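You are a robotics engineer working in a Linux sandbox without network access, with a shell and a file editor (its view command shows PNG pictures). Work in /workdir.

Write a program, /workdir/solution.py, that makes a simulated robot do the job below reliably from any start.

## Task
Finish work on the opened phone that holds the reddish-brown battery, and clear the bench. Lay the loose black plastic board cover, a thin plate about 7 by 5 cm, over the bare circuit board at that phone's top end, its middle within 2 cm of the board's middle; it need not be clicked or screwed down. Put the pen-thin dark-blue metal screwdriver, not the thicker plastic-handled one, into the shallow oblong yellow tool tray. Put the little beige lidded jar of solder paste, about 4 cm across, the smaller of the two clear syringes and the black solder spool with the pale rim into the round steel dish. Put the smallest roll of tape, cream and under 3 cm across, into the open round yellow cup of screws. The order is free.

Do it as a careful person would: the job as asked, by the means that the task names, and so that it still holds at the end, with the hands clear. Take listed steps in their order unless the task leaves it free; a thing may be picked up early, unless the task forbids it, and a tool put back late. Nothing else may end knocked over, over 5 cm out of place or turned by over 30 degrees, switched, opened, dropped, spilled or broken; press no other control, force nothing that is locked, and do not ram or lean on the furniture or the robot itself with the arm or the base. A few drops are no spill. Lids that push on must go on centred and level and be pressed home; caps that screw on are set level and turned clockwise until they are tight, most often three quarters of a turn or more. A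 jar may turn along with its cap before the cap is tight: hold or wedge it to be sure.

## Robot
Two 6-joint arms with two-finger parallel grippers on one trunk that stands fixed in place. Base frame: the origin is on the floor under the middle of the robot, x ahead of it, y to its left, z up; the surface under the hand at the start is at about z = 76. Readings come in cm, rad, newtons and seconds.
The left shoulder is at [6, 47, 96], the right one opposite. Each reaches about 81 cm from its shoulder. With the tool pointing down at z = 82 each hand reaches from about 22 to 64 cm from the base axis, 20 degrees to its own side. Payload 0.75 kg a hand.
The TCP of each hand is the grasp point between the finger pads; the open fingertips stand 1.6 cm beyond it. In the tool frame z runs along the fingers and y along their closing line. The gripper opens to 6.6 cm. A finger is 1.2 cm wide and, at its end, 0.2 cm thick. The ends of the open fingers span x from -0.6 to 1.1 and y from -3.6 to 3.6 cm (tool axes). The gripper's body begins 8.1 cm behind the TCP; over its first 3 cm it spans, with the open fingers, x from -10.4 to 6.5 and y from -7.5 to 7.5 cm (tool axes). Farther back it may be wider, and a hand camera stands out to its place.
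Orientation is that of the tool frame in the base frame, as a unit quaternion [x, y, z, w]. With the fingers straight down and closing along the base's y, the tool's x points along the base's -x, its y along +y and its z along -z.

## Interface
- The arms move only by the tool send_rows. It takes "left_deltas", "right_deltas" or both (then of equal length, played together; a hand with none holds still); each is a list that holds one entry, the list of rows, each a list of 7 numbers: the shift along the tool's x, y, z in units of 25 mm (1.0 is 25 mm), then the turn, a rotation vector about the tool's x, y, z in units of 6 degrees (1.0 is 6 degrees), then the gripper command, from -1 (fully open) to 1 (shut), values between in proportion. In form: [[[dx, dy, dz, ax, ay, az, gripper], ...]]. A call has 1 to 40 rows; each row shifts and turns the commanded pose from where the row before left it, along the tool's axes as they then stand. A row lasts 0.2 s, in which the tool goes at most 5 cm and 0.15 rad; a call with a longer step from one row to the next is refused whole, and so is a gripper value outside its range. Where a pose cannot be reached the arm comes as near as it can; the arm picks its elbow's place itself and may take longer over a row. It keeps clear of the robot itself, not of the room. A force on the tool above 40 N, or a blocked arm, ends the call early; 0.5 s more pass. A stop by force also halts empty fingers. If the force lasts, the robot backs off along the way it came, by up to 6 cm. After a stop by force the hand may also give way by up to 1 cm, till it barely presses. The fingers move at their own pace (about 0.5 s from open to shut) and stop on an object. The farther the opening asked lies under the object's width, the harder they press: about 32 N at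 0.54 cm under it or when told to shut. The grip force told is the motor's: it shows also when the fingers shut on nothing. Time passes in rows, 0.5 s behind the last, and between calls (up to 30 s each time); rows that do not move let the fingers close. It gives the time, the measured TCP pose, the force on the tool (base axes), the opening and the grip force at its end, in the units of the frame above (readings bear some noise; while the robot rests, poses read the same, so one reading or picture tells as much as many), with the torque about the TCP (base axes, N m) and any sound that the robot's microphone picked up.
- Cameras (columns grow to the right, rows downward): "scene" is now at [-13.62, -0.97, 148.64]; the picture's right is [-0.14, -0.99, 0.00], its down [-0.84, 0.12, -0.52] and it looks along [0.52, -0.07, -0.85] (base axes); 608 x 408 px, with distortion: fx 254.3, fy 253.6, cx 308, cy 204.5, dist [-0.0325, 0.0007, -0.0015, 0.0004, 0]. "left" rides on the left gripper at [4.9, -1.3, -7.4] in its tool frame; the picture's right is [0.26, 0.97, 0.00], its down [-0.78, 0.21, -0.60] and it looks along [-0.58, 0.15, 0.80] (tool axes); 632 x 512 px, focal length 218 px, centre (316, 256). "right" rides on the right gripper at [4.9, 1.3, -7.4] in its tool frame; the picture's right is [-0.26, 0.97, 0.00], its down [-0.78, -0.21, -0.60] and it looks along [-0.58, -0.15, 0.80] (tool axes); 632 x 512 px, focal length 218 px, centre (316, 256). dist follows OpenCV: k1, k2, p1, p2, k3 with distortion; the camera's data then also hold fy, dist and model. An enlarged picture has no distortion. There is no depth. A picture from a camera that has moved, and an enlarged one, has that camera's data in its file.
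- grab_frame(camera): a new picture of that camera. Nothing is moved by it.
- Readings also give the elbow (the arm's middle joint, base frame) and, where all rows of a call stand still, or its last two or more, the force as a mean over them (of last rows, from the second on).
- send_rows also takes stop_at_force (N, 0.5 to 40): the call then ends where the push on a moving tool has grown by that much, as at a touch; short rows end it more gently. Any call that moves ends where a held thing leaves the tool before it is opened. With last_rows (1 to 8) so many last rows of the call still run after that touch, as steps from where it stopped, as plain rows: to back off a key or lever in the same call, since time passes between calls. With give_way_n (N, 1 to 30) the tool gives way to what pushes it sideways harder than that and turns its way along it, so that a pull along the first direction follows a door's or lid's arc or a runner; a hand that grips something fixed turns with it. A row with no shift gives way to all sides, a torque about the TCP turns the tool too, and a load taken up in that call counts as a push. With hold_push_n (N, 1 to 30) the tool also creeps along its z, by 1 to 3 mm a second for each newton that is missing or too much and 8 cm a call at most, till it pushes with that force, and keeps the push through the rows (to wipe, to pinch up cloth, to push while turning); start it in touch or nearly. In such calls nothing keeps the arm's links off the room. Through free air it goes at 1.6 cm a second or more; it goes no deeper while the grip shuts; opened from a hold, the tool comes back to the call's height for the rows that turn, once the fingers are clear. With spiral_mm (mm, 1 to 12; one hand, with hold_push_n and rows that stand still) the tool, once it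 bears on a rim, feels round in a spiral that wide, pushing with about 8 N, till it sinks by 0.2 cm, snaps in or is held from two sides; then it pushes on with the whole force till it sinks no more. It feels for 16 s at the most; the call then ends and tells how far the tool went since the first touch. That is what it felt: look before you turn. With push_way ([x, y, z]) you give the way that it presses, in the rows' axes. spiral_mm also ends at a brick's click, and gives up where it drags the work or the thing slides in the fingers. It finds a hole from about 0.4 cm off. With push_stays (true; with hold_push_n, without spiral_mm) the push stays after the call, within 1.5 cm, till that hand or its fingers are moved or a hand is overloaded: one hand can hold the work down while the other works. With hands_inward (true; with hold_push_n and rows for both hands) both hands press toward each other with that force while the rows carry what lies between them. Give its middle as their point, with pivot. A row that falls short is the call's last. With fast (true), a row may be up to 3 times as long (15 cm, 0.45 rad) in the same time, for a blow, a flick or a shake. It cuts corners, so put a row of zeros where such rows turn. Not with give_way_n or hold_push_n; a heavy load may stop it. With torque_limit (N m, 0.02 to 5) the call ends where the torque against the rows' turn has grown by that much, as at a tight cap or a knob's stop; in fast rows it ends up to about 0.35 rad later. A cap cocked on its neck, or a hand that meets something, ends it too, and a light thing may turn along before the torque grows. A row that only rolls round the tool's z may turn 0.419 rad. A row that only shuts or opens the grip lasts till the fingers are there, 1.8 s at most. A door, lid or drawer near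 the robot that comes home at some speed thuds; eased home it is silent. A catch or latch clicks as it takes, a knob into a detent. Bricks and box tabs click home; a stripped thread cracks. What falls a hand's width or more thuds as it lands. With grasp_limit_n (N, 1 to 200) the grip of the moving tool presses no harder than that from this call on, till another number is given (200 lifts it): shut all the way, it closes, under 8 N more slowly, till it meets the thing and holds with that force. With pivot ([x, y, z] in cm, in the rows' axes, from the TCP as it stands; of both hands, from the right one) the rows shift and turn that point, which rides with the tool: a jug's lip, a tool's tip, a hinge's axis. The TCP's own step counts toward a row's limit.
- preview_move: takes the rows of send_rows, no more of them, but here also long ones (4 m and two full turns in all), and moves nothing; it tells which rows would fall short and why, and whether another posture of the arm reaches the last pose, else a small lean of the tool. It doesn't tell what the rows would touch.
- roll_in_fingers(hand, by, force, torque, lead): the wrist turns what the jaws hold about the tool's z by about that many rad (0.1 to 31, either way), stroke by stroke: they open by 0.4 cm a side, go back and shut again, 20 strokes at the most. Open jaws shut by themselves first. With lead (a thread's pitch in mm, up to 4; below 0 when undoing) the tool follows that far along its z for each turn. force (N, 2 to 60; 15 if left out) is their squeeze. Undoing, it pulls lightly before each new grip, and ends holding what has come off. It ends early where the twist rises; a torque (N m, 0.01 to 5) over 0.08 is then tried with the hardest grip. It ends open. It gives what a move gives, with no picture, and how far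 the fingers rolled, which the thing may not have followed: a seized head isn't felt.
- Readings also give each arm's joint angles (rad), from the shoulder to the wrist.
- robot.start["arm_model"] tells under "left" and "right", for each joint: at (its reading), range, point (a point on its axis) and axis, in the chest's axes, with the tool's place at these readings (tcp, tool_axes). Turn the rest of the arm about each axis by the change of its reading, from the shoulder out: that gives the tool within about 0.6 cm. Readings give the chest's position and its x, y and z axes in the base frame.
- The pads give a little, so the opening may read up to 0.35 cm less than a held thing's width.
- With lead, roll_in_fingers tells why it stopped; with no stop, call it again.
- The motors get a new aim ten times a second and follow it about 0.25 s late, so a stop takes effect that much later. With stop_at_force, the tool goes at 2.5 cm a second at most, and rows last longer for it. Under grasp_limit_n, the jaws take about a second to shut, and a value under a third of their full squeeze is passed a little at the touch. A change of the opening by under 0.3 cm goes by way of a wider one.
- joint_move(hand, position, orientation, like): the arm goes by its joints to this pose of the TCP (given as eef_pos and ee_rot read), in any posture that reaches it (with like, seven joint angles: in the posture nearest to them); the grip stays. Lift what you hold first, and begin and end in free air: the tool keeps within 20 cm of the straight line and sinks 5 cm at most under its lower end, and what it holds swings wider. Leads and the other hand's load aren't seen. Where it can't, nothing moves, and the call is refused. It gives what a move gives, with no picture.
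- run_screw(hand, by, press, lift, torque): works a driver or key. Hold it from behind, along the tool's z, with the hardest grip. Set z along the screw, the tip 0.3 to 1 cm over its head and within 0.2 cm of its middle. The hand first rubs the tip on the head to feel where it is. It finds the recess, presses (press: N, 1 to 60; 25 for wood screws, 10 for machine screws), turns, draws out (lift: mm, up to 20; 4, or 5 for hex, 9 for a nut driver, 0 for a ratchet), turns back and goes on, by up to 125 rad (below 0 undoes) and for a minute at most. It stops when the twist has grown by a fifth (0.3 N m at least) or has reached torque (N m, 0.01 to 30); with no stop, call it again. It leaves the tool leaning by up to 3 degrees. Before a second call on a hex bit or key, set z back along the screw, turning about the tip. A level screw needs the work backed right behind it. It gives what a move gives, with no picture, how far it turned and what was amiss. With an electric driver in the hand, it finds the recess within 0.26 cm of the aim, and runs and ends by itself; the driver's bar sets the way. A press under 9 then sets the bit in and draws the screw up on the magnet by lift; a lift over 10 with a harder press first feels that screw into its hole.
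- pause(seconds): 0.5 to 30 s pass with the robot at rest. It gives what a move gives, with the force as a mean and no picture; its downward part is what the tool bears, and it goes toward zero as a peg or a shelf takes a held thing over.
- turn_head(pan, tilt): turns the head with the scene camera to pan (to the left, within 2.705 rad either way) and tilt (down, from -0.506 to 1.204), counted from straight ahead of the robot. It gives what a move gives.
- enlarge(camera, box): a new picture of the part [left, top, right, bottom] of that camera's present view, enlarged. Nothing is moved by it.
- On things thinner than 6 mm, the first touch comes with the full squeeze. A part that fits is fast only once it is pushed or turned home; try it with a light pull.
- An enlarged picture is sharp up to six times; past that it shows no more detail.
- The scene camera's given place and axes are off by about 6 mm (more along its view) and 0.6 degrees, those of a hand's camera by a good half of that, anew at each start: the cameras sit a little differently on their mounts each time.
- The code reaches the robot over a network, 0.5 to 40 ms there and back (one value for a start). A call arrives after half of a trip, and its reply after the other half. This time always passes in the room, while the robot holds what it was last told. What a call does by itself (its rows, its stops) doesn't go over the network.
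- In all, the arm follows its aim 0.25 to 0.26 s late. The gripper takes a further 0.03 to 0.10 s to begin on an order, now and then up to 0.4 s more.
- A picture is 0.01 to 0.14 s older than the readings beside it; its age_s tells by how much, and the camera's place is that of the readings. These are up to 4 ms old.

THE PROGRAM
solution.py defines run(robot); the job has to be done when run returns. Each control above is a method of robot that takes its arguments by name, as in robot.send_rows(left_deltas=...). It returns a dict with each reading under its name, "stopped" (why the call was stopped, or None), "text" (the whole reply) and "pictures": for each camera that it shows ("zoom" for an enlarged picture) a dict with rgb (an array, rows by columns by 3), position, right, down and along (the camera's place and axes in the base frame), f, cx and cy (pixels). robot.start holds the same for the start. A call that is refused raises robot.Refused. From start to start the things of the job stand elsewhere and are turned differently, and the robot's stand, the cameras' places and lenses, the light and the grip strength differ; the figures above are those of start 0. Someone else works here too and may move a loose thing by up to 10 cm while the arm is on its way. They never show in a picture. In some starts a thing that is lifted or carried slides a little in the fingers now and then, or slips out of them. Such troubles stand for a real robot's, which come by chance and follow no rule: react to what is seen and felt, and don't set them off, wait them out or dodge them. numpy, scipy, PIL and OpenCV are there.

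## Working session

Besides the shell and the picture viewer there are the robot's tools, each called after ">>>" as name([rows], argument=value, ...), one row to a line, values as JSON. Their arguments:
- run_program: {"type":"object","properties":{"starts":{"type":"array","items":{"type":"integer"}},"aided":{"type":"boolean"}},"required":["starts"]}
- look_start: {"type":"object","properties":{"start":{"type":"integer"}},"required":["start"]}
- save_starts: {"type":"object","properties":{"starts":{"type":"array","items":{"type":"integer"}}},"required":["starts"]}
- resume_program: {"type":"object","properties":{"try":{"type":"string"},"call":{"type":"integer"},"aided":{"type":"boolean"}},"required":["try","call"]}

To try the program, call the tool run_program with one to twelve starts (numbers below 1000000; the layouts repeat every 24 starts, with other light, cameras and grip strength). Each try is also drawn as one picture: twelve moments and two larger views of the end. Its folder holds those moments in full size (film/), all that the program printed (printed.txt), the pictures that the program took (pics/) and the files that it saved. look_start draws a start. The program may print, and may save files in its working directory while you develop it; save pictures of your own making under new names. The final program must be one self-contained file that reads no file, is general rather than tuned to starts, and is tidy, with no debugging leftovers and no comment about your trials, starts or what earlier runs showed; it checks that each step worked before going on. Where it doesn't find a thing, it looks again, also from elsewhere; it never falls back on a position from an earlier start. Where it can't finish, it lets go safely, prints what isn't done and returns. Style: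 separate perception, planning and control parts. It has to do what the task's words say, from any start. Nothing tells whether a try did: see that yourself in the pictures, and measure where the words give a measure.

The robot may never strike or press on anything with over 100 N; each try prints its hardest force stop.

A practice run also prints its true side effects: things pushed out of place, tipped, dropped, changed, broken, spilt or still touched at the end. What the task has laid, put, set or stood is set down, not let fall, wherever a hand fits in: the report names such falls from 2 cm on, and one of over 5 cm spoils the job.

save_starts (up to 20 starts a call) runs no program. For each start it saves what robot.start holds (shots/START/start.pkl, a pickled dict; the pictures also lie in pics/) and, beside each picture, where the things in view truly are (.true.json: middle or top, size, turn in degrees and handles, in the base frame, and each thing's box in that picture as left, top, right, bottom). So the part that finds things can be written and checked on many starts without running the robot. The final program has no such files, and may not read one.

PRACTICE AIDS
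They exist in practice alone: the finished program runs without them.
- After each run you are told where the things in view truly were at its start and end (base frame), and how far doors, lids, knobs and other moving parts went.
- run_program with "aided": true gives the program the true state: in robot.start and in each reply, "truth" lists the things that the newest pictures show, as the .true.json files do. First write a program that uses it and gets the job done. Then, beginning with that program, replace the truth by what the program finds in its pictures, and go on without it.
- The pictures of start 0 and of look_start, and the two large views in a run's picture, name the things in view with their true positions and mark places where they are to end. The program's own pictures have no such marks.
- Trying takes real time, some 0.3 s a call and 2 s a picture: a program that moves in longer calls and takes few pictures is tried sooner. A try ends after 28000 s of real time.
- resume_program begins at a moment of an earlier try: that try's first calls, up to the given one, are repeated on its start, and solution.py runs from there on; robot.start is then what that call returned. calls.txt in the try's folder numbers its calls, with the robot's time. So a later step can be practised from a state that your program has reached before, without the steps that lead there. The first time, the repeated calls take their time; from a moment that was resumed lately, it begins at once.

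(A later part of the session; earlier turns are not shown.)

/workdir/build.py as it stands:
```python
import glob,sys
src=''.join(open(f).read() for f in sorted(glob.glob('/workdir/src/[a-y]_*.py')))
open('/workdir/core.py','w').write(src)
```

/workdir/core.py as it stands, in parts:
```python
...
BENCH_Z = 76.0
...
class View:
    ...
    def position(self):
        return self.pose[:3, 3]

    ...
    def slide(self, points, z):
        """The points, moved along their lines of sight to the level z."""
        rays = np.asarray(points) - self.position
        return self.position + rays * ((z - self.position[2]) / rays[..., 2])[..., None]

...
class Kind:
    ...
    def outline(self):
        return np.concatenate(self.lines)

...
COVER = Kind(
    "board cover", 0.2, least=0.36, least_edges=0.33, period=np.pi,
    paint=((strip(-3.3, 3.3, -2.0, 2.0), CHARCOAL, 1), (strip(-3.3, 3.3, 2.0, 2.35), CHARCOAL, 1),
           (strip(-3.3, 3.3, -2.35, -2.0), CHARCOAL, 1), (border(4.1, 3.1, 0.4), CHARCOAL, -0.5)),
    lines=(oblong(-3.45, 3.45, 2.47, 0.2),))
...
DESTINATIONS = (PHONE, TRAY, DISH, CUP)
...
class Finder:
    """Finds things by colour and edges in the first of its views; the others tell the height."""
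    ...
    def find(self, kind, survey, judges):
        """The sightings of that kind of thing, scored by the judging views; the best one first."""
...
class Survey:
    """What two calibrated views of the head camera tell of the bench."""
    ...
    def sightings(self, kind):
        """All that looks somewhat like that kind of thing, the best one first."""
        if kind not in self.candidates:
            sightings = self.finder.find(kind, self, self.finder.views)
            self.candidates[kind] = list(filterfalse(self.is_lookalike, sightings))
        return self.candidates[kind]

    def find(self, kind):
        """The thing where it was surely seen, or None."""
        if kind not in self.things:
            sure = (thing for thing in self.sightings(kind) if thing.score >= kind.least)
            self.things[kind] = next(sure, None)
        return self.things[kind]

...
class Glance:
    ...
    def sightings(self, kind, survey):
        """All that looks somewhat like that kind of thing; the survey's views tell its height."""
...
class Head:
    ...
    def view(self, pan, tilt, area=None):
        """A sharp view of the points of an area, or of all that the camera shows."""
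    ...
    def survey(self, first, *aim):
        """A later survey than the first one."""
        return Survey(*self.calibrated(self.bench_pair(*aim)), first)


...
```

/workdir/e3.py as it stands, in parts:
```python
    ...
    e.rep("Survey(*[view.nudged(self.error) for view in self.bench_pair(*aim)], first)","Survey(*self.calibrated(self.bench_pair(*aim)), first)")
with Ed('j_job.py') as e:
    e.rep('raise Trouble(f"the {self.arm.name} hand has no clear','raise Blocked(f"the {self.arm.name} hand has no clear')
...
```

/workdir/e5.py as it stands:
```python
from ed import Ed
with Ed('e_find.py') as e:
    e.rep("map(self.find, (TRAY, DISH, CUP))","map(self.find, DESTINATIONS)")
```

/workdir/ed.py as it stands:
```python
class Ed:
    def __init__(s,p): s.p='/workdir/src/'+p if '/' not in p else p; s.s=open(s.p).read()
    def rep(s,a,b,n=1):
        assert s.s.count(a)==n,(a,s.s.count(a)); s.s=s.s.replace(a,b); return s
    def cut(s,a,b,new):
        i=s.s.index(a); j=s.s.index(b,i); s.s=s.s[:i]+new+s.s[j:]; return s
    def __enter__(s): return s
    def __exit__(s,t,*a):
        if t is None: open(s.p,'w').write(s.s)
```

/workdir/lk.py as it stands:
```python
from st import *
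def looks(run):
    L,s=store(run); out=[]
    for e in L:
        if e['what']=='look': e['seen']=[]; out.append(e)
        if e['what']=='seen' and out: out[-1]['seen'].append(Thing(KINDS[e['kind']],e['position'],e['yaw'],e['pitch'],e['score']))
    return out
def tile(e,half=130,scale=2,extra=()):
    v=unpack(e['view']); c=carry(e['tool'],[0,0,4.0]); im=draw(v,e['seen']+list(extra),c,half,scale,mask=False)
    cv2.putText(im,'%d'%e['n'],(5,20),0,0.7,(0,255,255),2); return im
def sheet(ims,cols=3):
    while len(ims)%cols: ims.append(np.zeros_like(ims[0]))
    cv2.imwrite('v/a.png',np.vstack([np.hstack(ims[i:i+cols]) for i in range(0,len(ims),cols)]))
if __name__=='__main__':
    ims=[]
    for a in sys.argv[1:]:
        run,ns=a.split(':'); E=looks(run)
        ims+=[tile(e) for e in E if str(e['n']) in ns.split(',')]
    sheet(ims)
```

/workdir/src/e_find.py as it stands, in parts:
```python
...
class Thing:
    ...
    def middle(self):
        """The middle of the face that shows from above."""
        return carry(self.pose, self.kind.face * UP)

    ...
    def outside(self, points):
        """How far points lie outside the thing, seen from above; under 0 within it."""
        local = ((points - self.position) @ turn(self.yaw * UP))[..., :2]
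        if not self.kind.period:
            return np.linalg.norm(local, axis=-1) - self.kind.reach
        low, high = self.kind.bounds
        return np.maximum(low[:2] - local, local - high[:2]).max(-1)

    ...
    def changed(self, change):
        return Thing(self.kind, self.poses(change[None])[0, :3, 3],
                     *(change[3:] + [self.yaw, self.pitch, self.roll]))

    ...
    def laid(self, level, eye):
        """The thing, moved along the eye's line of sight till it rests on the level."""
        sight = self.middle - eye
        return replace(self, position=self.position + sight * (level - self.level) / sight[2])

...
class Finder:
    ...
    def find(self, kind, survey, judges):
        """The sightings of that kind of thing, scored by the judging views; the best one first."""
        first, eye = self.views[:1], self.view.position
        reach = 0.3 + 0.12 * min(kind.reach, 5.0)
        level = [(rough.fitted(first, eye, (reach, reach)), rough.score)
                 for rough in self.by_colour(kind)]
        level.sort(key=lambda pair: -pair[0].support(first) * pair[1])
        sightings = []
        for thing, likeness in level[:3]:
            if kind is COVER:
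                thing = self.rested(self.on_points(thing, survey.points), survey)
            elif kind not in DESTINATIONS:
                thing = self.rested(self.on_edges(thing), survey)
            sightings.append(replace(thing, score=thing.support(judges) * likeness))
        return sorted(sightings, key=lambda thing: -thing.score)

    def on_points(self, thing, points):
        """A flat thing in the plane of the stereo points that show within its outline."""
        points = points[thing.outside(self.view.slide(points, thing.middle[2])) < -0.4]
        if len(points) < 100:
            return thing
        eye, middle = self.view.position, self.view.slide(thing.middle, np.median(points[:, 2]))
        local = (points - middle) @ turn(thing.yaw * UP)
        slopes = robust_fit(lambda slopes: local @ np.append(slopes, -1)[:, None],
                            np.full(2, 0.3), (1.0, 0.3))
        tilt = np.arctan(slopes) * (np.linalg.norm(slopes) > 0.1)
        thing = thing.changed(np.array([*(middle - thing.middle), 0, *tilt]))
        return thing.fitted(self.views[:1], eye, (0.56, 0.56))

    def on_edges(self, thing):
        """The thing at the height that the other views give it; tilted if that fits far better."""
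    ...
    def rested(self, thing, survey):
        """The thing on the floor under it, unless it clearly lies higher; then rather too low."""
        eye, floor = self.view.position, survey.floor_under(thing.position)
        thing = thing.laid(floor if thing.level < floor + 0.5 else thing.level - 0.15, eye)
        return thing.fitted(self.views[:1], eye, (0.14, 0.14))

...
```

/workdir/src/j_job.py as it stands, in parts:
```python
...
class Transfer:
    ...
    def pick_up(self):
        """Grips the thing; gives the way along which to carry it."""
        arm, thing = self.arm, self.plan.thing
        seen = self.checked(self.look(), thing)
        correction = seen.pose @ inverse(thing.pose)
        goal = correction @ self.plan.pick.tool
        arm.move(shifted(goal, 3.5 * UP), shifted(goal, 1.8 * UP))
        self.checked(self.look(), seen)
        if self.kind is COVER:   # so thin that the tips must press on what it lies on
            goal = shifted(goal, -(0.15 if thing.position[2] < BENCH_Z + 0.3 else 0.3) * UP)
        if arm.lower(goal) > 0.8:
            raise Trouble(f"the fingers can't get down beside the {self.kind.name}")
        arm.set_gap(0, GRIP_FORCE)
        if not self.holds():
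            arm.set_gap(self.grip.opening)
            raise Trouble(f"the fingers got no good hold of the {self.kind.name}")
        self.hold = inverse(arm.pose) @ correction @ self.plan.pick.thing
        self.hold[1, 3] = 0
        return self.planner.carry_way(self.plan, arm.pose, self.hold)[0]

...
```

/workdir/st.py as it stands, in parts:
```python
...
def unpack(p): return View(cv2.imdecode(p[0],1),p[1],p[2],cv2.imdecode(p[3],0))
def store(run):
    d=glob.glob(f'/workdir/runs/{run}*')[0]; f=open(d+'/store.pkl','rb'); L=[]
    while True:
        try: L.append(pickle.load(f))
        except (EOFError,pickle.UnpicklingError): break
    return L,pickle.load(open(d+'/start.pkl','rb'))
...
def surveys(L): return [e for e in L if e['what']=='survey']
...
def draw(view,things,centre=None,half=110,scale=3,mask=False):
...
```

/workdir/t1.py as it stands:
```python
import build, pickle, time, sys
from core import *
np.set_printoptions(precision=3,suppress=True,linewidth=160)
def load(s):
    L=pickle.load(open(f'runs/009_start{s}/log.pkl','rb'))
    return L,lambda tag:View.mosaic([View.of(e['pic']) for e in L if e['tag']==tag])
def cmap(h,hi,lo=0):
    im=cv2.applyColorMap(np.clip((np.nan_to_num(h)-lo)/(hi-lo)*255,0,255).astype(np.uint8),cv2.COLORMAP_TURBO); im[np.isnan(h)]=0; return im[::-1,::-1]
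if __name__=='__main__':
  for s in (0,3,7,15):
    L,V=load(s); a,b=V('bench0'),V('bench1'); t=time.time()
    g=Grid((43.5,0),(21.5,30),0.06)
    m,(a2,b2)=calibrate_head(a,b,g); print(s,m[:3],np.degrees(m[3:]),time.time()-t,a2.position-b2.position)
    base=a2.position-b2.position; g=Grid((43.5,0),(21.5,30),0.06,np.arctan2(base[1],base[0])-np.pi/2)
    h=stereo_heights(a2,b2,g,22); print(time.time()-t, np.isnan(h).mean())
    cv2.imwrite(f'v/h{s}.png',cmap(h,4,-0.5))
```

```bash
cd /workdir; grep "ATTEMPT\|FORCED\|TROUBLE in attempt\|STOPPED\|board cover \|opened phone \[" runs/026_start76/log.txt | awk '/ATTEMPT board cover 1/{p=1} p' | grep -v "TROUBLE in \(run\|search\)" | cut -c1-220; cat t53.py
```

```text
[103 140] ATTEMPT board cover 1 rss 360 peak 360
[103 140] PLAN board cover left costs 0.46 0.89 pick [29.87  3.37 77.37] tilt 10.0->90 xh 90.4 put [42.17  7.09 78.57] tilt 10.0->55 xh 55.7 [ 3.93 -3.29  1.2 ] 0.9s
[106 153]   confirm board cover [29.89  3.95 76.  ] yaw 90.0 pitch 0.0 sc 0.63 | from board cover [29.87  3.95 76.  ] yaw 90.4 pitch 0.0 sc 0.61 [(106, [30.0, 4.0, 76.1], -90.0, 0)] 0.0s
[108 155]   confirm board cover [29.87  3.97 76.  ] yaw 90.0 pitch 0.0 sc 0.60 | from board cover [29.89  3.95 76.  ] yaw 90.0 pitch 0.0 sc 0.63 [(108, [30.0, 4.0, 76.1], -90.0, 0)] 0.0s
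[114 165] FORCED SLIP board cover 14 19 [39.1   6.66 79.13]
[121 173] TROUBLE in attempt : forced slip
[134 183]   found opened phone [38.45 10.73 76.  ] yaw 326.1 pitch 0.0 sc 0.43 [0.43, 0.28]
[134 183]   found board cover [39.34  6.28 76.45] yaw 61.8 pitch 5.6 sc 0.48 [0.48, 0.13, 0.12]
[134 183] ATTEMPT board cover 2 rss 376 peak 376
[134 183] PLAN board cover left costs 5.14 1.05 pick [39.25  6.29 77.94] tilt 15.9->51 xh -117.7 put [42.58  7.73 78.69] tilt 10.0->56 xh -123.9 [ 4.07 -3.09  1.2 ] 1.0s
[137 199]   confirm None | from board cover [39.34  6.28 76.45] yaw 61.8 pitch 5.6 sc 0.48  0.0s
[139 202] TROUBLE in attempt : the board cover is no longer where it was
[152 213]   found opened phone [38.56 10.85 76.  ] yaw 325.3 pitch 0.0 sc 0.45 [0.45, 0.28]
[152 213]   found board cover NONE [0.31, 0.15]
[152 213] ATTEMPT small tape roll 3 rss 384 peak 384
[157 236] TROUBLE in attempt : the small tape roll is no longer where it was
[170 248]   found opened phone [38.54 10.86 76.  ] yaw 325.3 pitch 0.0 sc 0.45 [0.45, 0.28]
[170 248]   found board cover NONE [0.31, 0.14, 0.11]
[170 248] ATTEMPT small tape roll 4 rss 392 peak 408
[202 301]   found opened phone [38.6  10.87 76.  ] yaw 325.7 pitch 0.0 sc 0.45 [0.45, 0.29]
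[202 301]   found board cover NONE [0.3]
[202 301] ATTEMPT board cover 3 rss 389 peak 408
[214 310]   found opened phone [38.66 10.93 76.  ] yaw 325.9 pitch 0.0 sc 0.41 [0.41, 0.26]
[226 318]   found opened phone [38.59 10.87 76.  ] yaw 325.5 pitch 0.0 sc 0.43 [0.43, 0.28]
[232 344]   sightings ['board cover [41.05  5.14 76.71] yaw 64.6 pitch 3.7 sc 0.11']
[235 356]   sightings ['board cover [39.26  6.25 76.7 ] yaw 61.3 pitch 5.9 sc 0.27']
[235 356] TROUBLE in attempt : the board cover is nowhere to be seen
[247 361]   found opened phone [38.6  10.87 76.  ] yaw 325.5 pitch 0.0 sc 0.46 [0.46, 0.29]
[247 361]   found board cover [39.35  6.25 76.44] yaw 62.2 pitch 5.3 sc 0.48 [0.48]
[247 361] ATTEMPT board cover 5 rss 422 peak 422
[247 361] PLAN board cover left costs 6.36 1.99 pick [38.65  5.83 77.72] tilt 15.6->50 xh 62.8 put [42.31  7.25 78.57] tilt 10.0->55 xh 55.5 [ 4.03 -3.14  1.2 ] 0.8s
[250 373]   confirm board cover [39.1   6.19 76.44] yaw 63.5 pitch 5.3 sc 0.34 | from board cover [39.35  6.25 76.44] yaw 62.2 pitch 5.3 sc 0.48 [(250, [39.3, 6.3, 77.0], -118.0, 6)] 0.0s
[252 376]   confirm None | from board cover [39.1   6.19 76.44] yaw 63.5 pitch 5.3 sc 0.34  0.0s
[256 381] TROUBLE in attempt : the fingers can't get down beside the board cover
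[269 390]   found opened phone [38.67 10.69 76.  ] yaw 325.1 pitch 0.0 sc 0.45 [0.45]
[269 390]   found board cover [39.18  6.12 76.83] yaw 62.2 pitch 6.7 sc 0.45 [0.45, 0.14]
[269 390] ATTEMPT board cover 6 rss 437 peak 437
[269 390] PLAN board cover left costs 5.88 1.27 pick [39.13  6.07 78.33] tilt 16.7->59 xh -117.6 put [42.69  7.53 78.69] tilt 10.0->55 xh -124.9 [ 3.95 -3.25  1.2 ] 0.9s
[272 404]   confirm board cover [39.22  6.08 76.83] yaw 61.8 pitch 6.7 sc 0.58 | from board cover [39.18  6.12 76.83] yaw 62.2 pitch 6.7 sc 0.45 [(272, [39.4, 6.1, 76.9], -118.0, 6)] 0.0s
[274 406]   confirm board cover [39.25  6.06 76.83] yaw 61.8 pitch 6.7 sc 0.58 | from board cover [39.22  6.08 76.83] yaw 61.8 pitch 6.7 sc 0.58 [(274, [39.4, 6.1, 76.9], -118.0, 6)] 0.0s
[280 414]   confirm opened phone [38.26 11.19 76.  ] yaw 324.7 pitch 0.0 sc 0.77 | from opened phone [38.67 10.69 76.  ] yaw 325.1 pitch 0.0 sc 0.45 [(280, [38.6, 11.2, 76.4], -125.0, 0)] 0.1s
[300 433]   found opened phone [38.41 11.   76.  ] yaw 324.1 pitch 0.0 sc 0.54 [0.54, 0.33]
[300 433]   found board cover [42.6   7.44 76.74] yaw 53.5 pitch 0.0 sc 0.45 [0.45, 0.14, 0.12]
from st import *
from lk import sheet
ims=[]
for a in sys.argv[2:]:
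    run,i=a.split(':'); L,s=store(run); S=surveys(L); first=Survey(*[unpack(v) for v in S[0]['views']]); e=S[int(i)-1]; sv=Survey(*[unpack(v) for v in e['views']],first)
    k=[v for n,v in KINDS.items() if sys.argv[1] in n][0]; X=sv.sightings(k)
    from harness import TRUE
    c=np.array(e['truth'][TRUE[k.name]]['centre']) if TRUE[k.name] in e.get('truth',{}) else X[0].position
    ims.append(draw(sv.view,X[:1],c,70,3))
sheet(ims,3)
```

```bash
cd /workdir; cat > t55.py <<'E'
from st import *
import core
raw=[]
f=core.Finder.rested
def g(self,thing,survey):
    r=f(self,thing,survey); raw.append((thing,r)); return r
core.Finder.rested=g
assert Finder is core.Finder
for run in sys.argv[1:]:
    L,s=store(run); S=surveys(L); first=None; last=None
    for e in S:
        t=e['truth'].get('board cover')
        if first is not None and (t is None or last==t['centre']): continue
        sv=Survey(*[unpack(v) for v in e['views']],first); first=first or sv
        if t is None: continue
        last=t['centre']
        for k in DESTINATIONS: sv.find(k)
        raw.clear(); X=sv.sightings(COVER); c=np.array(t['centre'])
        a,b=min(raw,key=lambda p:np.linalg.norm(p[0].position-c))
        print(run,e['index'],'true',c,t.get('tilt'),'raw',(a.position+[0,0,.1]-c).round(2),'lev %.2f tilt %.0f'%(a.level-76,np.degrees(np.hypot(a.pitch,a.roll))),'out',(b.position+[0,0,.1]-c).round(2),'sc %.2f'%X[0].score)
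E
python3 t55.py 026_start74 026_start76 026_start77 026_start79 > v/a.txt & python3 t55.py 026_start80 026_start82 027_start111 025_start51 027_start102 027_start105 > v/b.txt; wait; cat v/a.txt v/b.txt
```

```text
026_start74 1 true [30.   4.  76.1] 0 raw [-0.11  0.01 -0.03] lev -0.03 tilt 0 out [-0.13  0.01  0.  ] sc 0.55
026_start74 4 true [38.5  6.2 77. ] 0 raw [-0.19 -0.03 -0.05] lev 0.85 tilt 0 out [-0.07 -0.01 -0.2 ] sc 0.44
026_start74 5 true [42.6  7.6 76.8] 2 raw [-0.19 -0.   -0.03] lev 0.67 tilt 0 out [-0.28 -0.01  0.05] sc 0.52
026_start76 1 true [30.   4.  76.1] 0 raw [-0.06 -0.05 -0.15] lev -0.15 tilt 0 out [-0.15 -0.05  0.  ] sc 0.61
026_start76 4 true [39.3  6.3 77. ] 6 raw [-0.1   0.01 -0.21] lev 0.20 tilt 7 out [ 0.01 -0.02 -0.41] sc 0.47
026_start76 11 true [39.4  6.1 76.9] 6 raw [-0.34 -0.    0.18] lev 0.56 tilt 7 out [-0.2   0.01  0.03] sc 0.45
026_start76 12 true [42.8  7.5 76.9] 0 raw [-0.27 -0.05  0.04] lev 0.84 tilt 0 out [-0.2  -0.06 -0.06] sc 0.44
026_start77 1 true [30.   4.  76.1] 0 raw [ 0.    0.08 -0.1 ] lev -0.10 tilt 0 out [-0.06  0.08  0.  ] sc 0.56
026_start77 6 true [30.5  4.7 76.1] 0 raw [ 0.04  0.08 -0.15] lev -0.15 tilt 0 out [-0.05  0.07  0.  ] sc 0.56
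026_start77 7 true [42.7  7.3 76.8] 4 raw [-0.01  0.11 -0.11] lev 0.59 tilt 0 out [-0.17  0.1   0.07] sc 0.49
026_start79 1 true [30.  -1.  76.1] 0 raw [-0.03 -0.04 -0.16] lev -0.16 tilt 0 out [-0.13 -0.03  0.  ] sc 0.61
026_start79 4 true [35.   0.7 76.6] 6 raw [-0.1   0.01 -0.17] lev -0.21 tilt 8 out [-0.24  0.03  0.04] sc 0.59
026_start79 5 true [39.4 -0.7 76.4] 4 raw [-0.21 -0.04 -0.06] lev 0.24 tilt 0 out [-0.02 -0.07 -0.3 ] sc 0.48
026_start80 1 true [30.  -1.  76.1] 0 raw [-0.03  0.04 -0.16] lev -0.16 tilt 0 out [-0.13  0.06  0.  ] sc 0.61
026_start80 6 true [41.3  2.  77. ] 1 raw [-0.33  0.08  0.05] lev 0.95 tilt 0 out [-0.22  0.08 -0.1 ] sc 0.46
026_start80 7 true [42.7  2.8 77. ] 1 raw [-0.47  0.03  0.28] lev 1.18 tilt 0 out [-0.17  0.02 -0.1 ] sc 0.53
026_start80 8 true [42.8  2.8 77. ] 1 raw [-0.37  0.02  0.07] lev 0.97 tilt 0 out [-0.25  0.02 -0.1 ] sc 0.56
026_start82 1 true [30.   4.  76.1] 0 raw [ 0.07 -0.03 -0.14] lev -0.14 tilt 0 out [-0.02 -0.03  0.  ] sc 0.58
026_start82 4 true [35.3  5.4 76.6] 7 raw [ 0.02 -0.03 -0.15] lev 0.35 tilt 0 out [ 0.24 -0.   -0.5 ] sc 0.39
026_start82 6 true [42.7  7.9 77.3] 6 raw [ 0.51  0.69 -0.15] lev 1.05 tilt 0 out [ 0.77  0.67 -0.41] sc 0.38
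027_start111 1 true [30.   4.  76.1] 0 raw [-0.09  0.01 -0.11] lev -0.11 tilt 0 out [-0.16  0.01  0.  ] sc 0.59
027_start111 4 true [38.9  5.6 76.9] 11 raw [-0.33  0.07  0.01] lev 0.21 tilt 9 out [-0.18  0.07 -0.2 ] sc 0.43
027_start111 5 true [42.5  7.4 76.8] 2 raw [-0.27 -0.11 -0.03] lev 0.67 tilt 0 out [-0.35 -0.13  0.07] sc 0.54
025_start51 1 true [30.  -6.  76.1] 0 raw [-0.13 -0.01 -0.08] lev -0.08 tilt 0 out [-0.18  0.    0.  ] sc 0.63
025_start51 4 true [38.1 -4.2 76.8] 10 raw [-0.39  0.07  0.24] lev 0.22 tilt 12 out [-0.26  0.04  0.02] sc 0.43
025_start51 5 true [36.  -2.9 76.7] 8 raw [-0.17  0.06  0.02] lev 0.18 tilt 7 out [-0.05  0.04 -0.16] sc 0.49
025_start51 9 true [42.7 -1.5 77.1] 8 raw [-0.19  0.04 -0.04] lev 0.48 tilt 8 out [-0.53  0.07  0.42] sc 0.56
027_start102 1 true [30.   4.  76.1] 0 raw [ 0.09 -0.07 -0.12] lev -0.12 tilt 0 out [ 0.02 -0.07  0.  ] sc 0.57
027_start102 4 true [42.9  7.2 76.8] 3 raw [ 0.03 -0.03 -0.16] lev 0.54 tilt 0 out [-0.12 -0.02  0.04] sc 0.45
027_start105 1 true [30.   4.  76.1] 0 raw [-0.05 -0.07 -0.1 ] lev -0.10 tilt 0 out [-0.11 -0.07  0.  ] sc 0.58
027_start105 4 true [42.7  7.4 76.8] 4 raw [-0.19 -0.16 -0.11] lev 0.59 tilt 0 out [-0.34 -0.16  0.07] sc 0.51
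```

```bash
cd /workdir; python3 - <<'E'
from ed import Ed
with Ed('e_find.py') as e:
    e.rep("thing = self.rested(self.on_points(thing, survey.points), survey)","thing = self.on_points(thing, survey)")
    e.rep('''    def on_points(self, thing, points):
        """A flat thing in the plane of the stereo points that show within its outline."""
        points = points[thing.outside(self.view.slide(points, thing.middle[2])) < -0.4]
        if len(points) < 100:
            return thing
''','''    def on_points(self, thing, survey):
        """A flat thing in the plane of the stereo points that show within its outline."""
        points = survey.points
        points = points[thing.outside(self.view.slide(points, thing.middle[2])) < -0.4]
        if len(points) < 100:
            return self.rested(thing, survey)
''')
    e.rep('''        thing = thing.changed(np.array([*(middle - thing.middle), 0, *tilt]))
''','''        thing = thing.changed(np.array([*(middle - thing.middle), 0, *tilt]))
        if thing.level < BENCH_Z + 0.15:
            thing = thing.laid(BENCH_Z, eye)
''')
with Ed('j_job.py') as e:
    e.rep("thing.position[2] < BENCH_Z + 0.3 else","thing.position[2] < BENCH_Z + 0.1 else")
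E
python3 build.py; sed -i 's/f=core.Finder.rested/f=core.Finder.on_points/; s/core.Finder.rested=g/core.Finder.on_points=g/; s/raw.append((thing,r))/raw.append((r,r))/' t55.py
python3 t55.py 026_start74 026_start76 026_start77 026_start79 > v/a.txt & python3 t55.py 026_start80 026_start82 027_start111 025_start51  > v/b.txt; wait; cat v/a.txt v/b.txt | sed 's/raw.*lev/lev/' | grep -v " 1 true"; echo "screwdriver tape cover" > only.txt; echo "1 8 cover" > slip.txt
```

```text
026_start74 4 true [38.5  6.2 77. ] 0 lev 0.85 tilt 0 out [-0.19 -0.03 -0.05] sc 0.44
026_start74 5 true [42.6  7.6 76.8] 2 lev 0.67 tilt 0 out [-0.19 -0.   -0.03] sc 0.52
026_start76 4 true [39.3  6.3 77. ] 6 lev 0.20 tilt 7 out [-0.1   0.01 -0.21] sc 0.46
026_start76 11 true [39.4  6.1 76.9] 6 lev 0.56 tilt 7 out [-0.34 -0.    0.18] sc 0.44
026_start76 12 true [42.8  7.5 76.9] 0 lev 0.84 tilt 0 out [-0.27 -0.05  0.04] sc 0.45
026_start77 6 true [30.5  4.7 76.1] 0 lev 0.00 tilt 0 out [-0.05  0.07  0.  ] sc 0.56
026_start77 7 true [42.7  7.3 76.8] 4 lev 0.59 tilt 0 out [-0.01  0.11 -0.11] sc 0.50
026_start79 4 true [35.   0.7 76.6] 6 lev 0.00 tilt 8 out [-0.24  0.03  0.04] sc 0.59
026_start79 5 true [39.4 -0.7 76.4] 4 lev 0.24 tilt 0 out [-0.21 -0.04 -0.06] sc 0.49
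026_start80 6 true [41.3  2.  77. ] 1 lev 0.95 tilt 0 out [-0.33  0.08  0.05] sc 0.46
026_start80 7 true [42.7  2.8 77. ] 1 lev 1.18 tilt 0 out [-0.47  0.03  0.28] sc 0.52
026_start80 8 true [42.8  2.8 77. ] 1 lev 0.97 tilt 0 out [-0.37  0.02  0.07] sc 0.57
026_start82 4 true [35.3  5.4 76.6] 7 lev 0.35 tilt 0 out [ 0.02 -0.03 -0.15] sc 0.41
026_start82 6 true [42.7  7.9 77.3] 6 lev 1.05 tilt 0 out [ 0.51  0.69 -0.15] sc 0.38
027_start111 4 true [38.9  5.6 76.9] 11 lev 0.21 tilt 9 out [-0.33  0.07  0.01] sc 0.43
027_start111 5 true [42.5  7.4 76.8] 2 lev 0.67 tilt 0 out [-0.27 -0.11 -0.03] sc 0.54
025_start51 4 true [38.1 -4.2 76.8] 10 lev 0.22 tilt 12 out [-0.39  0.07  0.24] sc 0.44
025_start51 5 true [36.  -2.9 76.7] 8 lev 0.18 tilt 7 out [-0.17  0.06  0.02] sc 0.50
025_start51 9 true [42.7 -1.5 77.1] 8 lev 0.48 tilt 8 out [-0.19  0.04 -0.04] sc 0.56
```

>>> run_program(starts=[83,85,86,88,89,90], aided=true)

```text
start 83: the program ran to its end; ended at 274 s after 178 calls; force stops 0; side effects: none; picture: runs/028_start83/film.png
truly, at the start (base frame, cm): board cover middle [30.0, 4.0, 76.1], turned -90.0 degrees; opened phone middle [38.8, 10.8, 76.4], turned -125.0 degrees; solder paste jar middle [26.5, 12.0, 77.4], turned -90.0 degrees; steel dish middle [28.8, -7.4, 77.8], turned 179.0 degrees; precision screwdriver middle [40.2, 0.4, 76.5], turned 68.0 degrees; tool tray middle [41.8, -8.6, 76.7], turned -90.0 degrees; small syringe middle [50.8, 0.3, 77.5], turned -88.0 degrees; solder spool middle [54.6, 0.9, 77.5], turned -90.0 degrees; small tape roll middle [36.4, 0.3, 76.5], turned -89.0 degrees; screw cup middle [41.2, 23.7, 77.7], turned -90.0 degrees; earbud middle [37.0, 29.8, 104.9], turned -92.0 degrees; neckband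 pod middle [33.1, 31.0, 102.9], turned 138.0 degrees; earbud wire middle [36.9, 30.0, 110.2]; charging cable middle [40.8, 34.0, 104.4]; charging cable middle [47.1, 32.2, 107.0]; charging cable middle [47.0, 31.3, 109.8]
truly, at the end (base frame, cm): board cover middle [42.6, 7.2, 76.8], turned -127.0 degrees; opened phone middle [38.8, 10.8, 76.4], turned -125.0 degrees; solder paste jar middle [26.5, 12.0, 77.4], turned -90.0 degrees; steel dish middle [28.8, -7.4, 77.8], turned 179.0 degrees; precision screwdriver middle [41.8, -8.6, 77.2], turned 127.0 degrees; tool tray middle [41.8, -8.6, 76.7], turned -90.0 degrees; small syringe middle [50.8, 0.3, 77.5], turned -88.0 degrees; solder spool middle [54.6, 0.9, 77.5], turned -90.0 degrees; small tape roll middle [41.6, 24.0, 77.1], turned -30.0 degrees; screw cup middle [41.2, 23.7, 77.7], turned -90.0 degrees; neckband pod middle [33.1, 31.0, 102.9], turned 138.0 degrees; earbud middle [37.0, 29.8, 104.9], turned -92.0 degrees; iron cord middle [26.2, -21.4, 75.6]; lid middle [26.5, 12.0, 78.5], turned -90.0 degrees; soldering iron middle [31.2, -38.4, 78.6], turned -110.0 degrees; charging cable middle [40.8, 34.0, 104.4]
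truly, parts that move: syringe plunger slides from 0 (shut) to 25 (open) mm: -0 at the start, -0 to -0 on the way, -0 at the end; right bench drawer slides from 0 (shut) to 277 (open) mm: 0 at the start, 0 to 0 on the way, 0 at the end; phone power key slides from 0 (shut) to 1 (open) mm: -0 at the start, -0 to -0 on the way, -0 at the end
All six things are in their places.
[1, 1, 2]

start 85: the program ran to its end; ended at 272 s after 179 calls; force stops 0; side effects: none; picture: runs/028_start85/film.png
truly, at the start (base frame, cm): board cover middle [30.0, 4.0, 76.1], turned -90.0 degrees; opened phone middle [38.8, 10.8, 76.4], turned -125.0 degrees; solder paste jar middle [26.5, 12.0, 77.4], turned -90.0 degrees; steel dish middle [27.3, -8.4, 77.8], turned 173.0 degrees; precision screwdriver middle [40.2, 0.4, 76.5], turned 68.0 degrees; tool tray middle [41.8, -8.6, 76.7], turned -90.0 degrees; small syringe middle [50.8, 0.3, 77.5], turned -88.0 degrees; solder spool middle [54.6, 0.9, 77.5], turned -90.0 degrees; small tape roll middle [36.4, 0.3, 76.5], turned -89.0 degrees; screw cup middle [41.2, 23.7, 77.7], turned -90.0 degrees; earbud middle [37.0, 29.8, 104.9], turned -92.0 degrees; neckband pod middle [33.1, 31.0, 102.9], turned 138.0 degrees; neckband pod middle [36.8, 30.0, 117.2], turned -180.0 degrees; charging cable middle [40.8, 34.0, 104.4]; neckband earphones middle [34.2, 30.7, 118.6]; charging cable middle [47.0, 31.3, 109.8]
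truly, at the end (base frame, cm): board cover middle [42.5, 7.2, 76.8], turned -125.0 degrees; opened phone middle [38.8, 10.8, 76.4], turned -125.0 degrees; solder paste jar middle [26.5, 12.0, 77.4], turned -90.0 degrees; steel dish middle [27.3, -8.4, 77.8], turned 173.0 degrees; precision screwdriver middle [41.6, -8.6, 77.2], turned 127.0 degrees; tool tray middle [41.8, -8.6, 76.7], turned -90.0 degrees; small syringe middle [50.8, 0.3, 77.5], turned -88.0 degrees; solder spool middle [54.6, 0.9, 77.5], turned -90.0 degrees; small tape roll middle [41.6, 24.1, 77.1], turned -24.0 degrees; screw cup middle [41.2, 23.7, 77.7], turned -90.0 degrees; neckband pod middle [33.1, 31.0, 102.9], turned 138.0 degrees; lid middle [26.5, 12.0, 78.5], turned -90.0 degrees; iron cord middle [26.2, -21.4, 75.6]; charging cable middle [40.8, 34.0, 104.4]; soldering iron middle [31.2, -38.4, 78.6], turned -110.0 degrees; phone plug middle [31.2, 29.6, 76.3], turned 2.0 degrees
truly, parts that move: syringe plunger slides from 0 (shut) to 25 (open) mm: -0 at the start, -0 to -0 on the way, -0 at the end; right bench drawer slides from 0 (shut) to 277 (open) mm: 0 at the start, 0 to 0 on the way, 0 at the end
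All six things are in their places.
[1, 1, 2]

start 86: the program ran to its end; ended at 269 s after 176 calls; force stops 0; side effects: none; picture: runs/028_start86/film.png
truly, at the start (base frame, cm): board cover middle [30.0, 4.0, 76.1], turned -90.0 degrees; opened phone middle [38.8, 10.8, 76.4], turned -125.0 degrees; solder paste jar middle [26.5, 12.0, 77.4], turned -90.0 degrees; steel dish middle [27.6, -7.1, 77.8], turned -97.0 degrees; precision screwdriver middle [40.2, 0.4, 76.5], turned 68.0 degrees; tool tray middle [41.8, -8.6, 76.7], turned -90.0 degrees; small syringe middle [50.8, 0.3, 77.5], turned -88.0 degrees; solder spool middle [54.6, 0.9, 77.5], turned -90.0 degrees; small tape roll middle [36.4, 0.3, 76.5], turned -89.0 degrees; screw cup middle [41.2, 23.7, 77.7], turned -90.0 degrees; earbud middle [37.0, 29.8, 104.9], turned -92.0 degrees; neckband pod middle [33.1, 31.0, 102.9], turned 138.0 degrees; earbud wire middle [36.9, 30.0, 110.2]; lid middle [39.2, -15.7, 80.5], turned 75.0 degrees; neckband earphones middle [34.2, 30.7, 118.6]; open charger box middle [45.0, -24.0, 83.1], turned -98.0 degrees
truly, at the end (base frame, cm): board cover middle [42.7, 7.3, 76.8], turned -125.0 degrees; opened phone middle [38.8, 10.8, 76.4], turned -125.0 degrees; solder paste jar middle [26.5, 12.0, 77.4], turned -90.0 degrees; steel dish middle [27.6, -7.1, 77.8], turned -97.0 degrees; precision screwdriver middle [41.6, -8.8, 77.2], turned 127.0 degrees; tool tray middle [41.8, -8.6, 76.7], turned -90.0 degrees; small syringe middle [50.8, 0.3, 77.5], turned -88.0 degrees; solder spool middle [54.6, 0.9, 77.5], turned -90.0 degrees; small tape roll middle [41.6, 24.2, 77.1], turned -16.0 degrees; screw cup middle [41.2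, 23.7, 77.7], turned -90.0 degrees; neckband pod middle [33.1, 31.0, 102.9], turned 138.0 degrees; earbud middle [37.0, 29.8, 104.9], turned -92.0 degrees; iron cord middle [26.2, -21.4, 75.6]; lid middle [26.5, 12.0, 78.5], turned -90.0 degrees; soldering iron middle [31.2, -38.4, 78.6], turned -110.0 degrees; charging cable middle [40.8, 34.0, 104.4]
truly, parts that move: station power switch turns from 12 (shut) to -12 (open) degrees: 12 at the start, 12 to 12 on the way, 12 at the end; heat dial turns from -110 (shut) to 110 (open) degrees: -110 at the start, -110 to -110 on the way, -110 at the end; syringe plunger slides from 0 (shut) to 25 (open) mm: -0 at the start, -0 to -0 on the way, -0 at the end; right bench drawer slides from 0 (shut) to 277 (open) mm: 0 at the start, 0 to 0 on the way, 0 at the end; phone power key slides from 0 (shut) to 1 (open) mm: -0 at the start, -0 to -0 on the way, -0 at the end
All six things are in their places.
[1, 1, 2]

start 88: the program ran to its end; ended at 269 s after 178 calls; force stops 0; side effects: none; picture: runs/028_start88/film.png
truly, at the start (base frame, cm): board cover middle [30.0, 4.0, 76.1], turned -90.0 degrees; opened phone middle [38.8, 10.8, 76.4], turned -125.0 degrees; solder paste jar middle [26.5, 12.0, 77.4], turned -90.0 degrees; steel dish middle [27.9, -5.2, 77.8], turned -178.0 degrees; precision screwdriver middle [40.2, 0.4, 76.5], turned 68.0 degrees; tool tray middle [41.8, -8.6, 76.7], turned -90.0 degrees; solder spool middle [54.6, 0.9, 77.5], turned -90.0 degrees; small tape roll middle [36.4, 0.3, 76.5], turned -89.0 degrees; screw cup middle [41.2, 23.7, 77.7], turned -90.0 degrees; neckband pod middle [36.8, 30.0, 117.2], turned -180.0 degrees; earbud middle [37.0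, 29.8, 104.9], turned -92.0 degrees; neckband earphones middle [34.2, 30.7, 118.6]; neckband pod middle [33.1, 31.0, 102.9], turned 138.0 degrees; charging cable middle [40.8, 34.0, 104.4]; charging cable middle [47.0, 31.3, 109.8]; charging cable middle [47.1, 32.2, 107.0]
truly, at the end (base frame, cm): board cover middle [42.6, 7.5, 76.8], turned -126.0 degrees; opened phone middle [38.8, 10.8, 76.4], turned -125.0 degrees; solder paste jar middle [26.5, 12.0, 77.4], turned -90.0 degrees; steel dish middle [27.9, -5.2, 77.8], turned -178.0 degrees; precision screwdriver middle [41.6, -8.8, 77.2], turned 127.0 degrees; tool tray middle [41.8, -8.6, 76.7], turned -90.0 degrees; small syringe middle [50.8, 0.3, 77.5], turned -88.0 degrees; solder spool middle [54.6, 0.9, 77.5], turned -90.0 degrees; small tape roll middle [41.5, 24.0, 77.1], turned -53.0 degrees; screw cup middle [41.2, 23.7, 77.7], turned -90.0 degrees; neckband pod middle [33.1, 31.0, 102.9], turned 138.0 degrees; earbud middle [37.0, 29.8, 104.9], turned -92.0 degrees; neckband earphones middle [34.2, 30.7, 118.6]; earbud wire middle [36.9, 30.0, 110.2]; iron cord middle [26.2, -21.4, 75.6]; lid middle [26.5, 12.0, 78.5], turned -90.0 degrees
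truly, parts that move: heat dial turns from -110 (shut) to 110 (open) degrees: -110 at the start, -110 to -110 on the way, -110 at the end; syringe plunger slides from 0 (shut) to 25 (open) mm: -0 at the start, -0 to -0 on the way, -0 at the end; right bench drawer slides from 0 (shut) to 277 (open) mm: 0 at the start, 0 to 0 on the way, 0 at the end
All six things are in their places.
[1, 1, 2]

start 89: the program ran to its end; ended at 271 s after 177 calls; force stops 0; side effects: none; picture: runs/028_start89/film.png
truly, at the start (base frame, cm): board cover middle [30.0, 4.0, 76.1], turned -90.0 degrees; opened phone middle [38.8, 10.8, 76.4], turned -125.0 degrees; solder paste jar middle [26.5, 12.0, 77.4], turned -90.0 degrees; steel dish middle [27.7, -7.8, 77.8], turned -83.0 degrees; precision screwdriver middle [40.2, 0.4, 76.5], turned 68.0 degrees; tool tray middle [41.8, -8.6, 76.7], turned -90.0 degrees; solder spool middle [54.6, 0.9, 77.5], turned -90.0 degrees; small tape roll middle [36.4, 0.4, 76.5], turned -89.0 degrees; screw cup middle [41.2, 23.7, 77.7], turned -90.0 degrees; neckband pod middle [33.1, 31.1, 102.9], turned 138.0 degrees; neckband pod middle [36.8, 30.0, 117.2], turned -180.0 degrees; neckband earphones middle [34.2, 30.7, 118.6]; charging cable middle [40.8, 34.0, 104.4]; charging cable middle [47.0, 31.3, 109.8]; charging cable middle [47.1, 32.2, 107.0]; charging cable middle [47.9, 33.1, 104.8]
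truly, at the end (base frame, cm): board cover middle [42.7, 7.4, 76.8], turned -126.0 degrees; opened phone middle [38.8, 10.8, 76.4], turned -125.0 degrees; solder paste jar middle [26.5, 12.0, 77.4], turned -90.0 degrees; steel dish middle [27.7, -7.8, 77.8], turned -83.0 degrees; precision screwdriver middle [41.5, -8.6, 77.2], turned 127.0 degrees; tool tray middle [41.8, -8.6, 76.7], turned -90.0 degrees; small syringe middle [50.8, 0.3, 77.5], turned -88.0 degrees; solder spool middle [54.6, 0.9, 77.5], turned -90.0 degrees; small tape roll middle [41.3, 23.8, 77.1], turned -41.0 degrees; screw cup middle [41.2, 23.7, 77.7], turned -90.0 degrees; neckband pod middle [33.1, 31.1, 102.9], turned 138.0 degrees; earbud middle [37.0, 29.8, 104.9], turned -92.0 degrees; earbud wire middle [36.9, 30.0, 110.2]; neckband earphones middle [34.2, 30.7, 118.6]; neckband pod middle [36.8, 30.0, 117.2], turned -180.0 degrees; lid middle [26.5, 12.0, 78.5], turned -90.0 degrees
truly, parts that move: heat dial turns from -110 (shut) to 110 (open) degrees: -110 at the start, -110 to -110 on the way, -110 at the end; syringe plunger slides from 0 (shut) to 25 (open) mm: -0 at the start, -0 to -0 on the way, -0 at the end; right bench drawer slides from 0 (shut) to 277 (open) mm: 0 at the start, 0 to 0 on the way, 0 at the end; phone power key slides from 0 (shut) to 1 (open) mm: -0 at the start, -0 to -0 on the way, -0 at the end
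All six things are in their places.
[1, 1, 2]

start 90: the program ran to its end; ended at 262 s after 175 calls; force stops 0; side effects: none; picture: runs/028_start90/film.png
truly, at the start (base frame, cm): board cover middle [30.0, 4.0, 76.1], turned -90.0 degrees; opened phone middle [38.8, 10.8, 76.4], turned -125.0 degrees; solder paste jar middle [26.5, 12.0, 77.4], turned -90.0 degrees; steel dish middle [27.8, -8.5, 77.8], turned -84.0 degrees; precision screwdriver middle [40.2, 0.4, 76.5], turned 68.0 degrees; tool tray middle [41.8, -8.6, 76.7], turned -90.0 degrees; small syringe middle [50.8, 0.3, 77.5], turned -88.0 degrees; solder spool middle [54.6, 0.9, 77.5], turned -90.0 degrees; small tape roll middle [36.4, 0.3, 76.5], turned -89.0 degrees; screw cup middle [41.2, 23.7, 77.7], turned -90.0 degrees; earbud middle [37.0, 29.8, 104.9], turned -92.0 degrees; neckband pod middle [33.1, 31.0, 102.9], turned 138.0 degrees; earbud wire middle [36.9, 30.0, 110.2]; neckband earphones middle [34.2, 30.7, 118.6]; charging cable middle [40.8, 34.0, 104.4]; charging cable middle [47.0, 31.3, 109.8]
truly, at the end (base frame, cm): board cover middle [42.9, 7.9, 76.8], turned -126.0 degrees; opened phone middle [38.9, 11.0, 76.4], turned -126.0 degrees; solder paste jar middle [26.5, 12.0, 77.4], turned -90.0 degrees; steel dish middle [27.8, -8.5, 77.8], turned -84.0 degrees; precision screwdriver middle [41.8, -8.6, 77.2], turned 127.0 degrees; tool tray middle [41.8, -8.6, 76.7], turned -90.0 degrees; small syringe middle [50.8, 0.3, 77.5], turned -88.0 degrees; solder spool middle [54.6, 0.9, 77.5], turned -90.0 degrees; small tape roll middle [41.9, 24.2, 77.1], turned -39.0 degrees; screw cup middle [41.2, 23.7, 77.7], turned -90.0 degrees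; neckband pod middle [33.1, 31.0, 102.9], turned 138.0 degrees; earbud middle [37.0, 29.8, 104.9], turned -92.0 degrees; lid middle [26.5, 12.0, 78.5], turned -90.0 degrees; iron cord middle [26.2, -21.4, 75.6]; charging cable middle [40.8, 34.0, 104.4]; soldering iron middle [31.2, -38.4, 78.6], turned -110.0 degrees
truly, parts that move: right bench drawer slides from 0 (shut) to 277 (open) mm: 0 at the start, 0 to 0 on the way, 0 at the end; phone power key slides from 0 (shut) to 1 (open) mm: -0 at the start, -0 to -0 on the way, -0 at the end; syringe plunger slides from 0 (shut) to 25 (open) mm: -0 at the start, -0 to -0 on the way, -0 at the end
All six things are in their places.
[1, 1, 2]
```

```bash
cd /workdir; rm only.txt slip.txt; cat > t56.py <<'E'
from st import *
from lk import sheet
ims=[]
for d in sorted(glob.glob('runs/01[5-9]_*')+glob.glob('runs/02[0-8]*')):
    try: L,S=store(d[5:])
    except Exception: continue
    done=set()
    for e in surveys(L):
        for n in ('small tape roll','solder paste jar','solder spool'):
            t=e.get('truth',{}).get(n)
            if t and 60<(t.get('tilt') or 0)<120 and n not in done:
                done.add(n); print(d[5:],e['index'],n,t['centre'],t.get('yaw'),t['tilt'])
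                ims.append(draw(unpack(e['views'][0]),[],np.array(t['centre']),60,3))
    if d[5:] in('026_start77','026_start80'):
        e=surveys(L)[1]; c={'77':(41.1,19.9,77.4),'80':(41.3,14.4,77.4)}[d[-2:]]
        ims+= [draw(unpack(v),[],np.array(c),60,3) for v in e['views']]
sheet(ims,4)
E
python3 t56.py
```

```text
020_start63 3 solder paste jar [24.0, 3.9, 77.5] -88.0 92
020_start67 3 solder paste jar [44.8, 24.2, 1.6] -90.0 84
026_start76 3 small tape roll [40.4, 15.9, 77.4] -84.0 90
026_start77 2 small tape roll [41.1, 19.9, 77.4] -12.0 89
026_start80 2 small tape roll [41.3, 14.4, 77.4] 0.0 90
```

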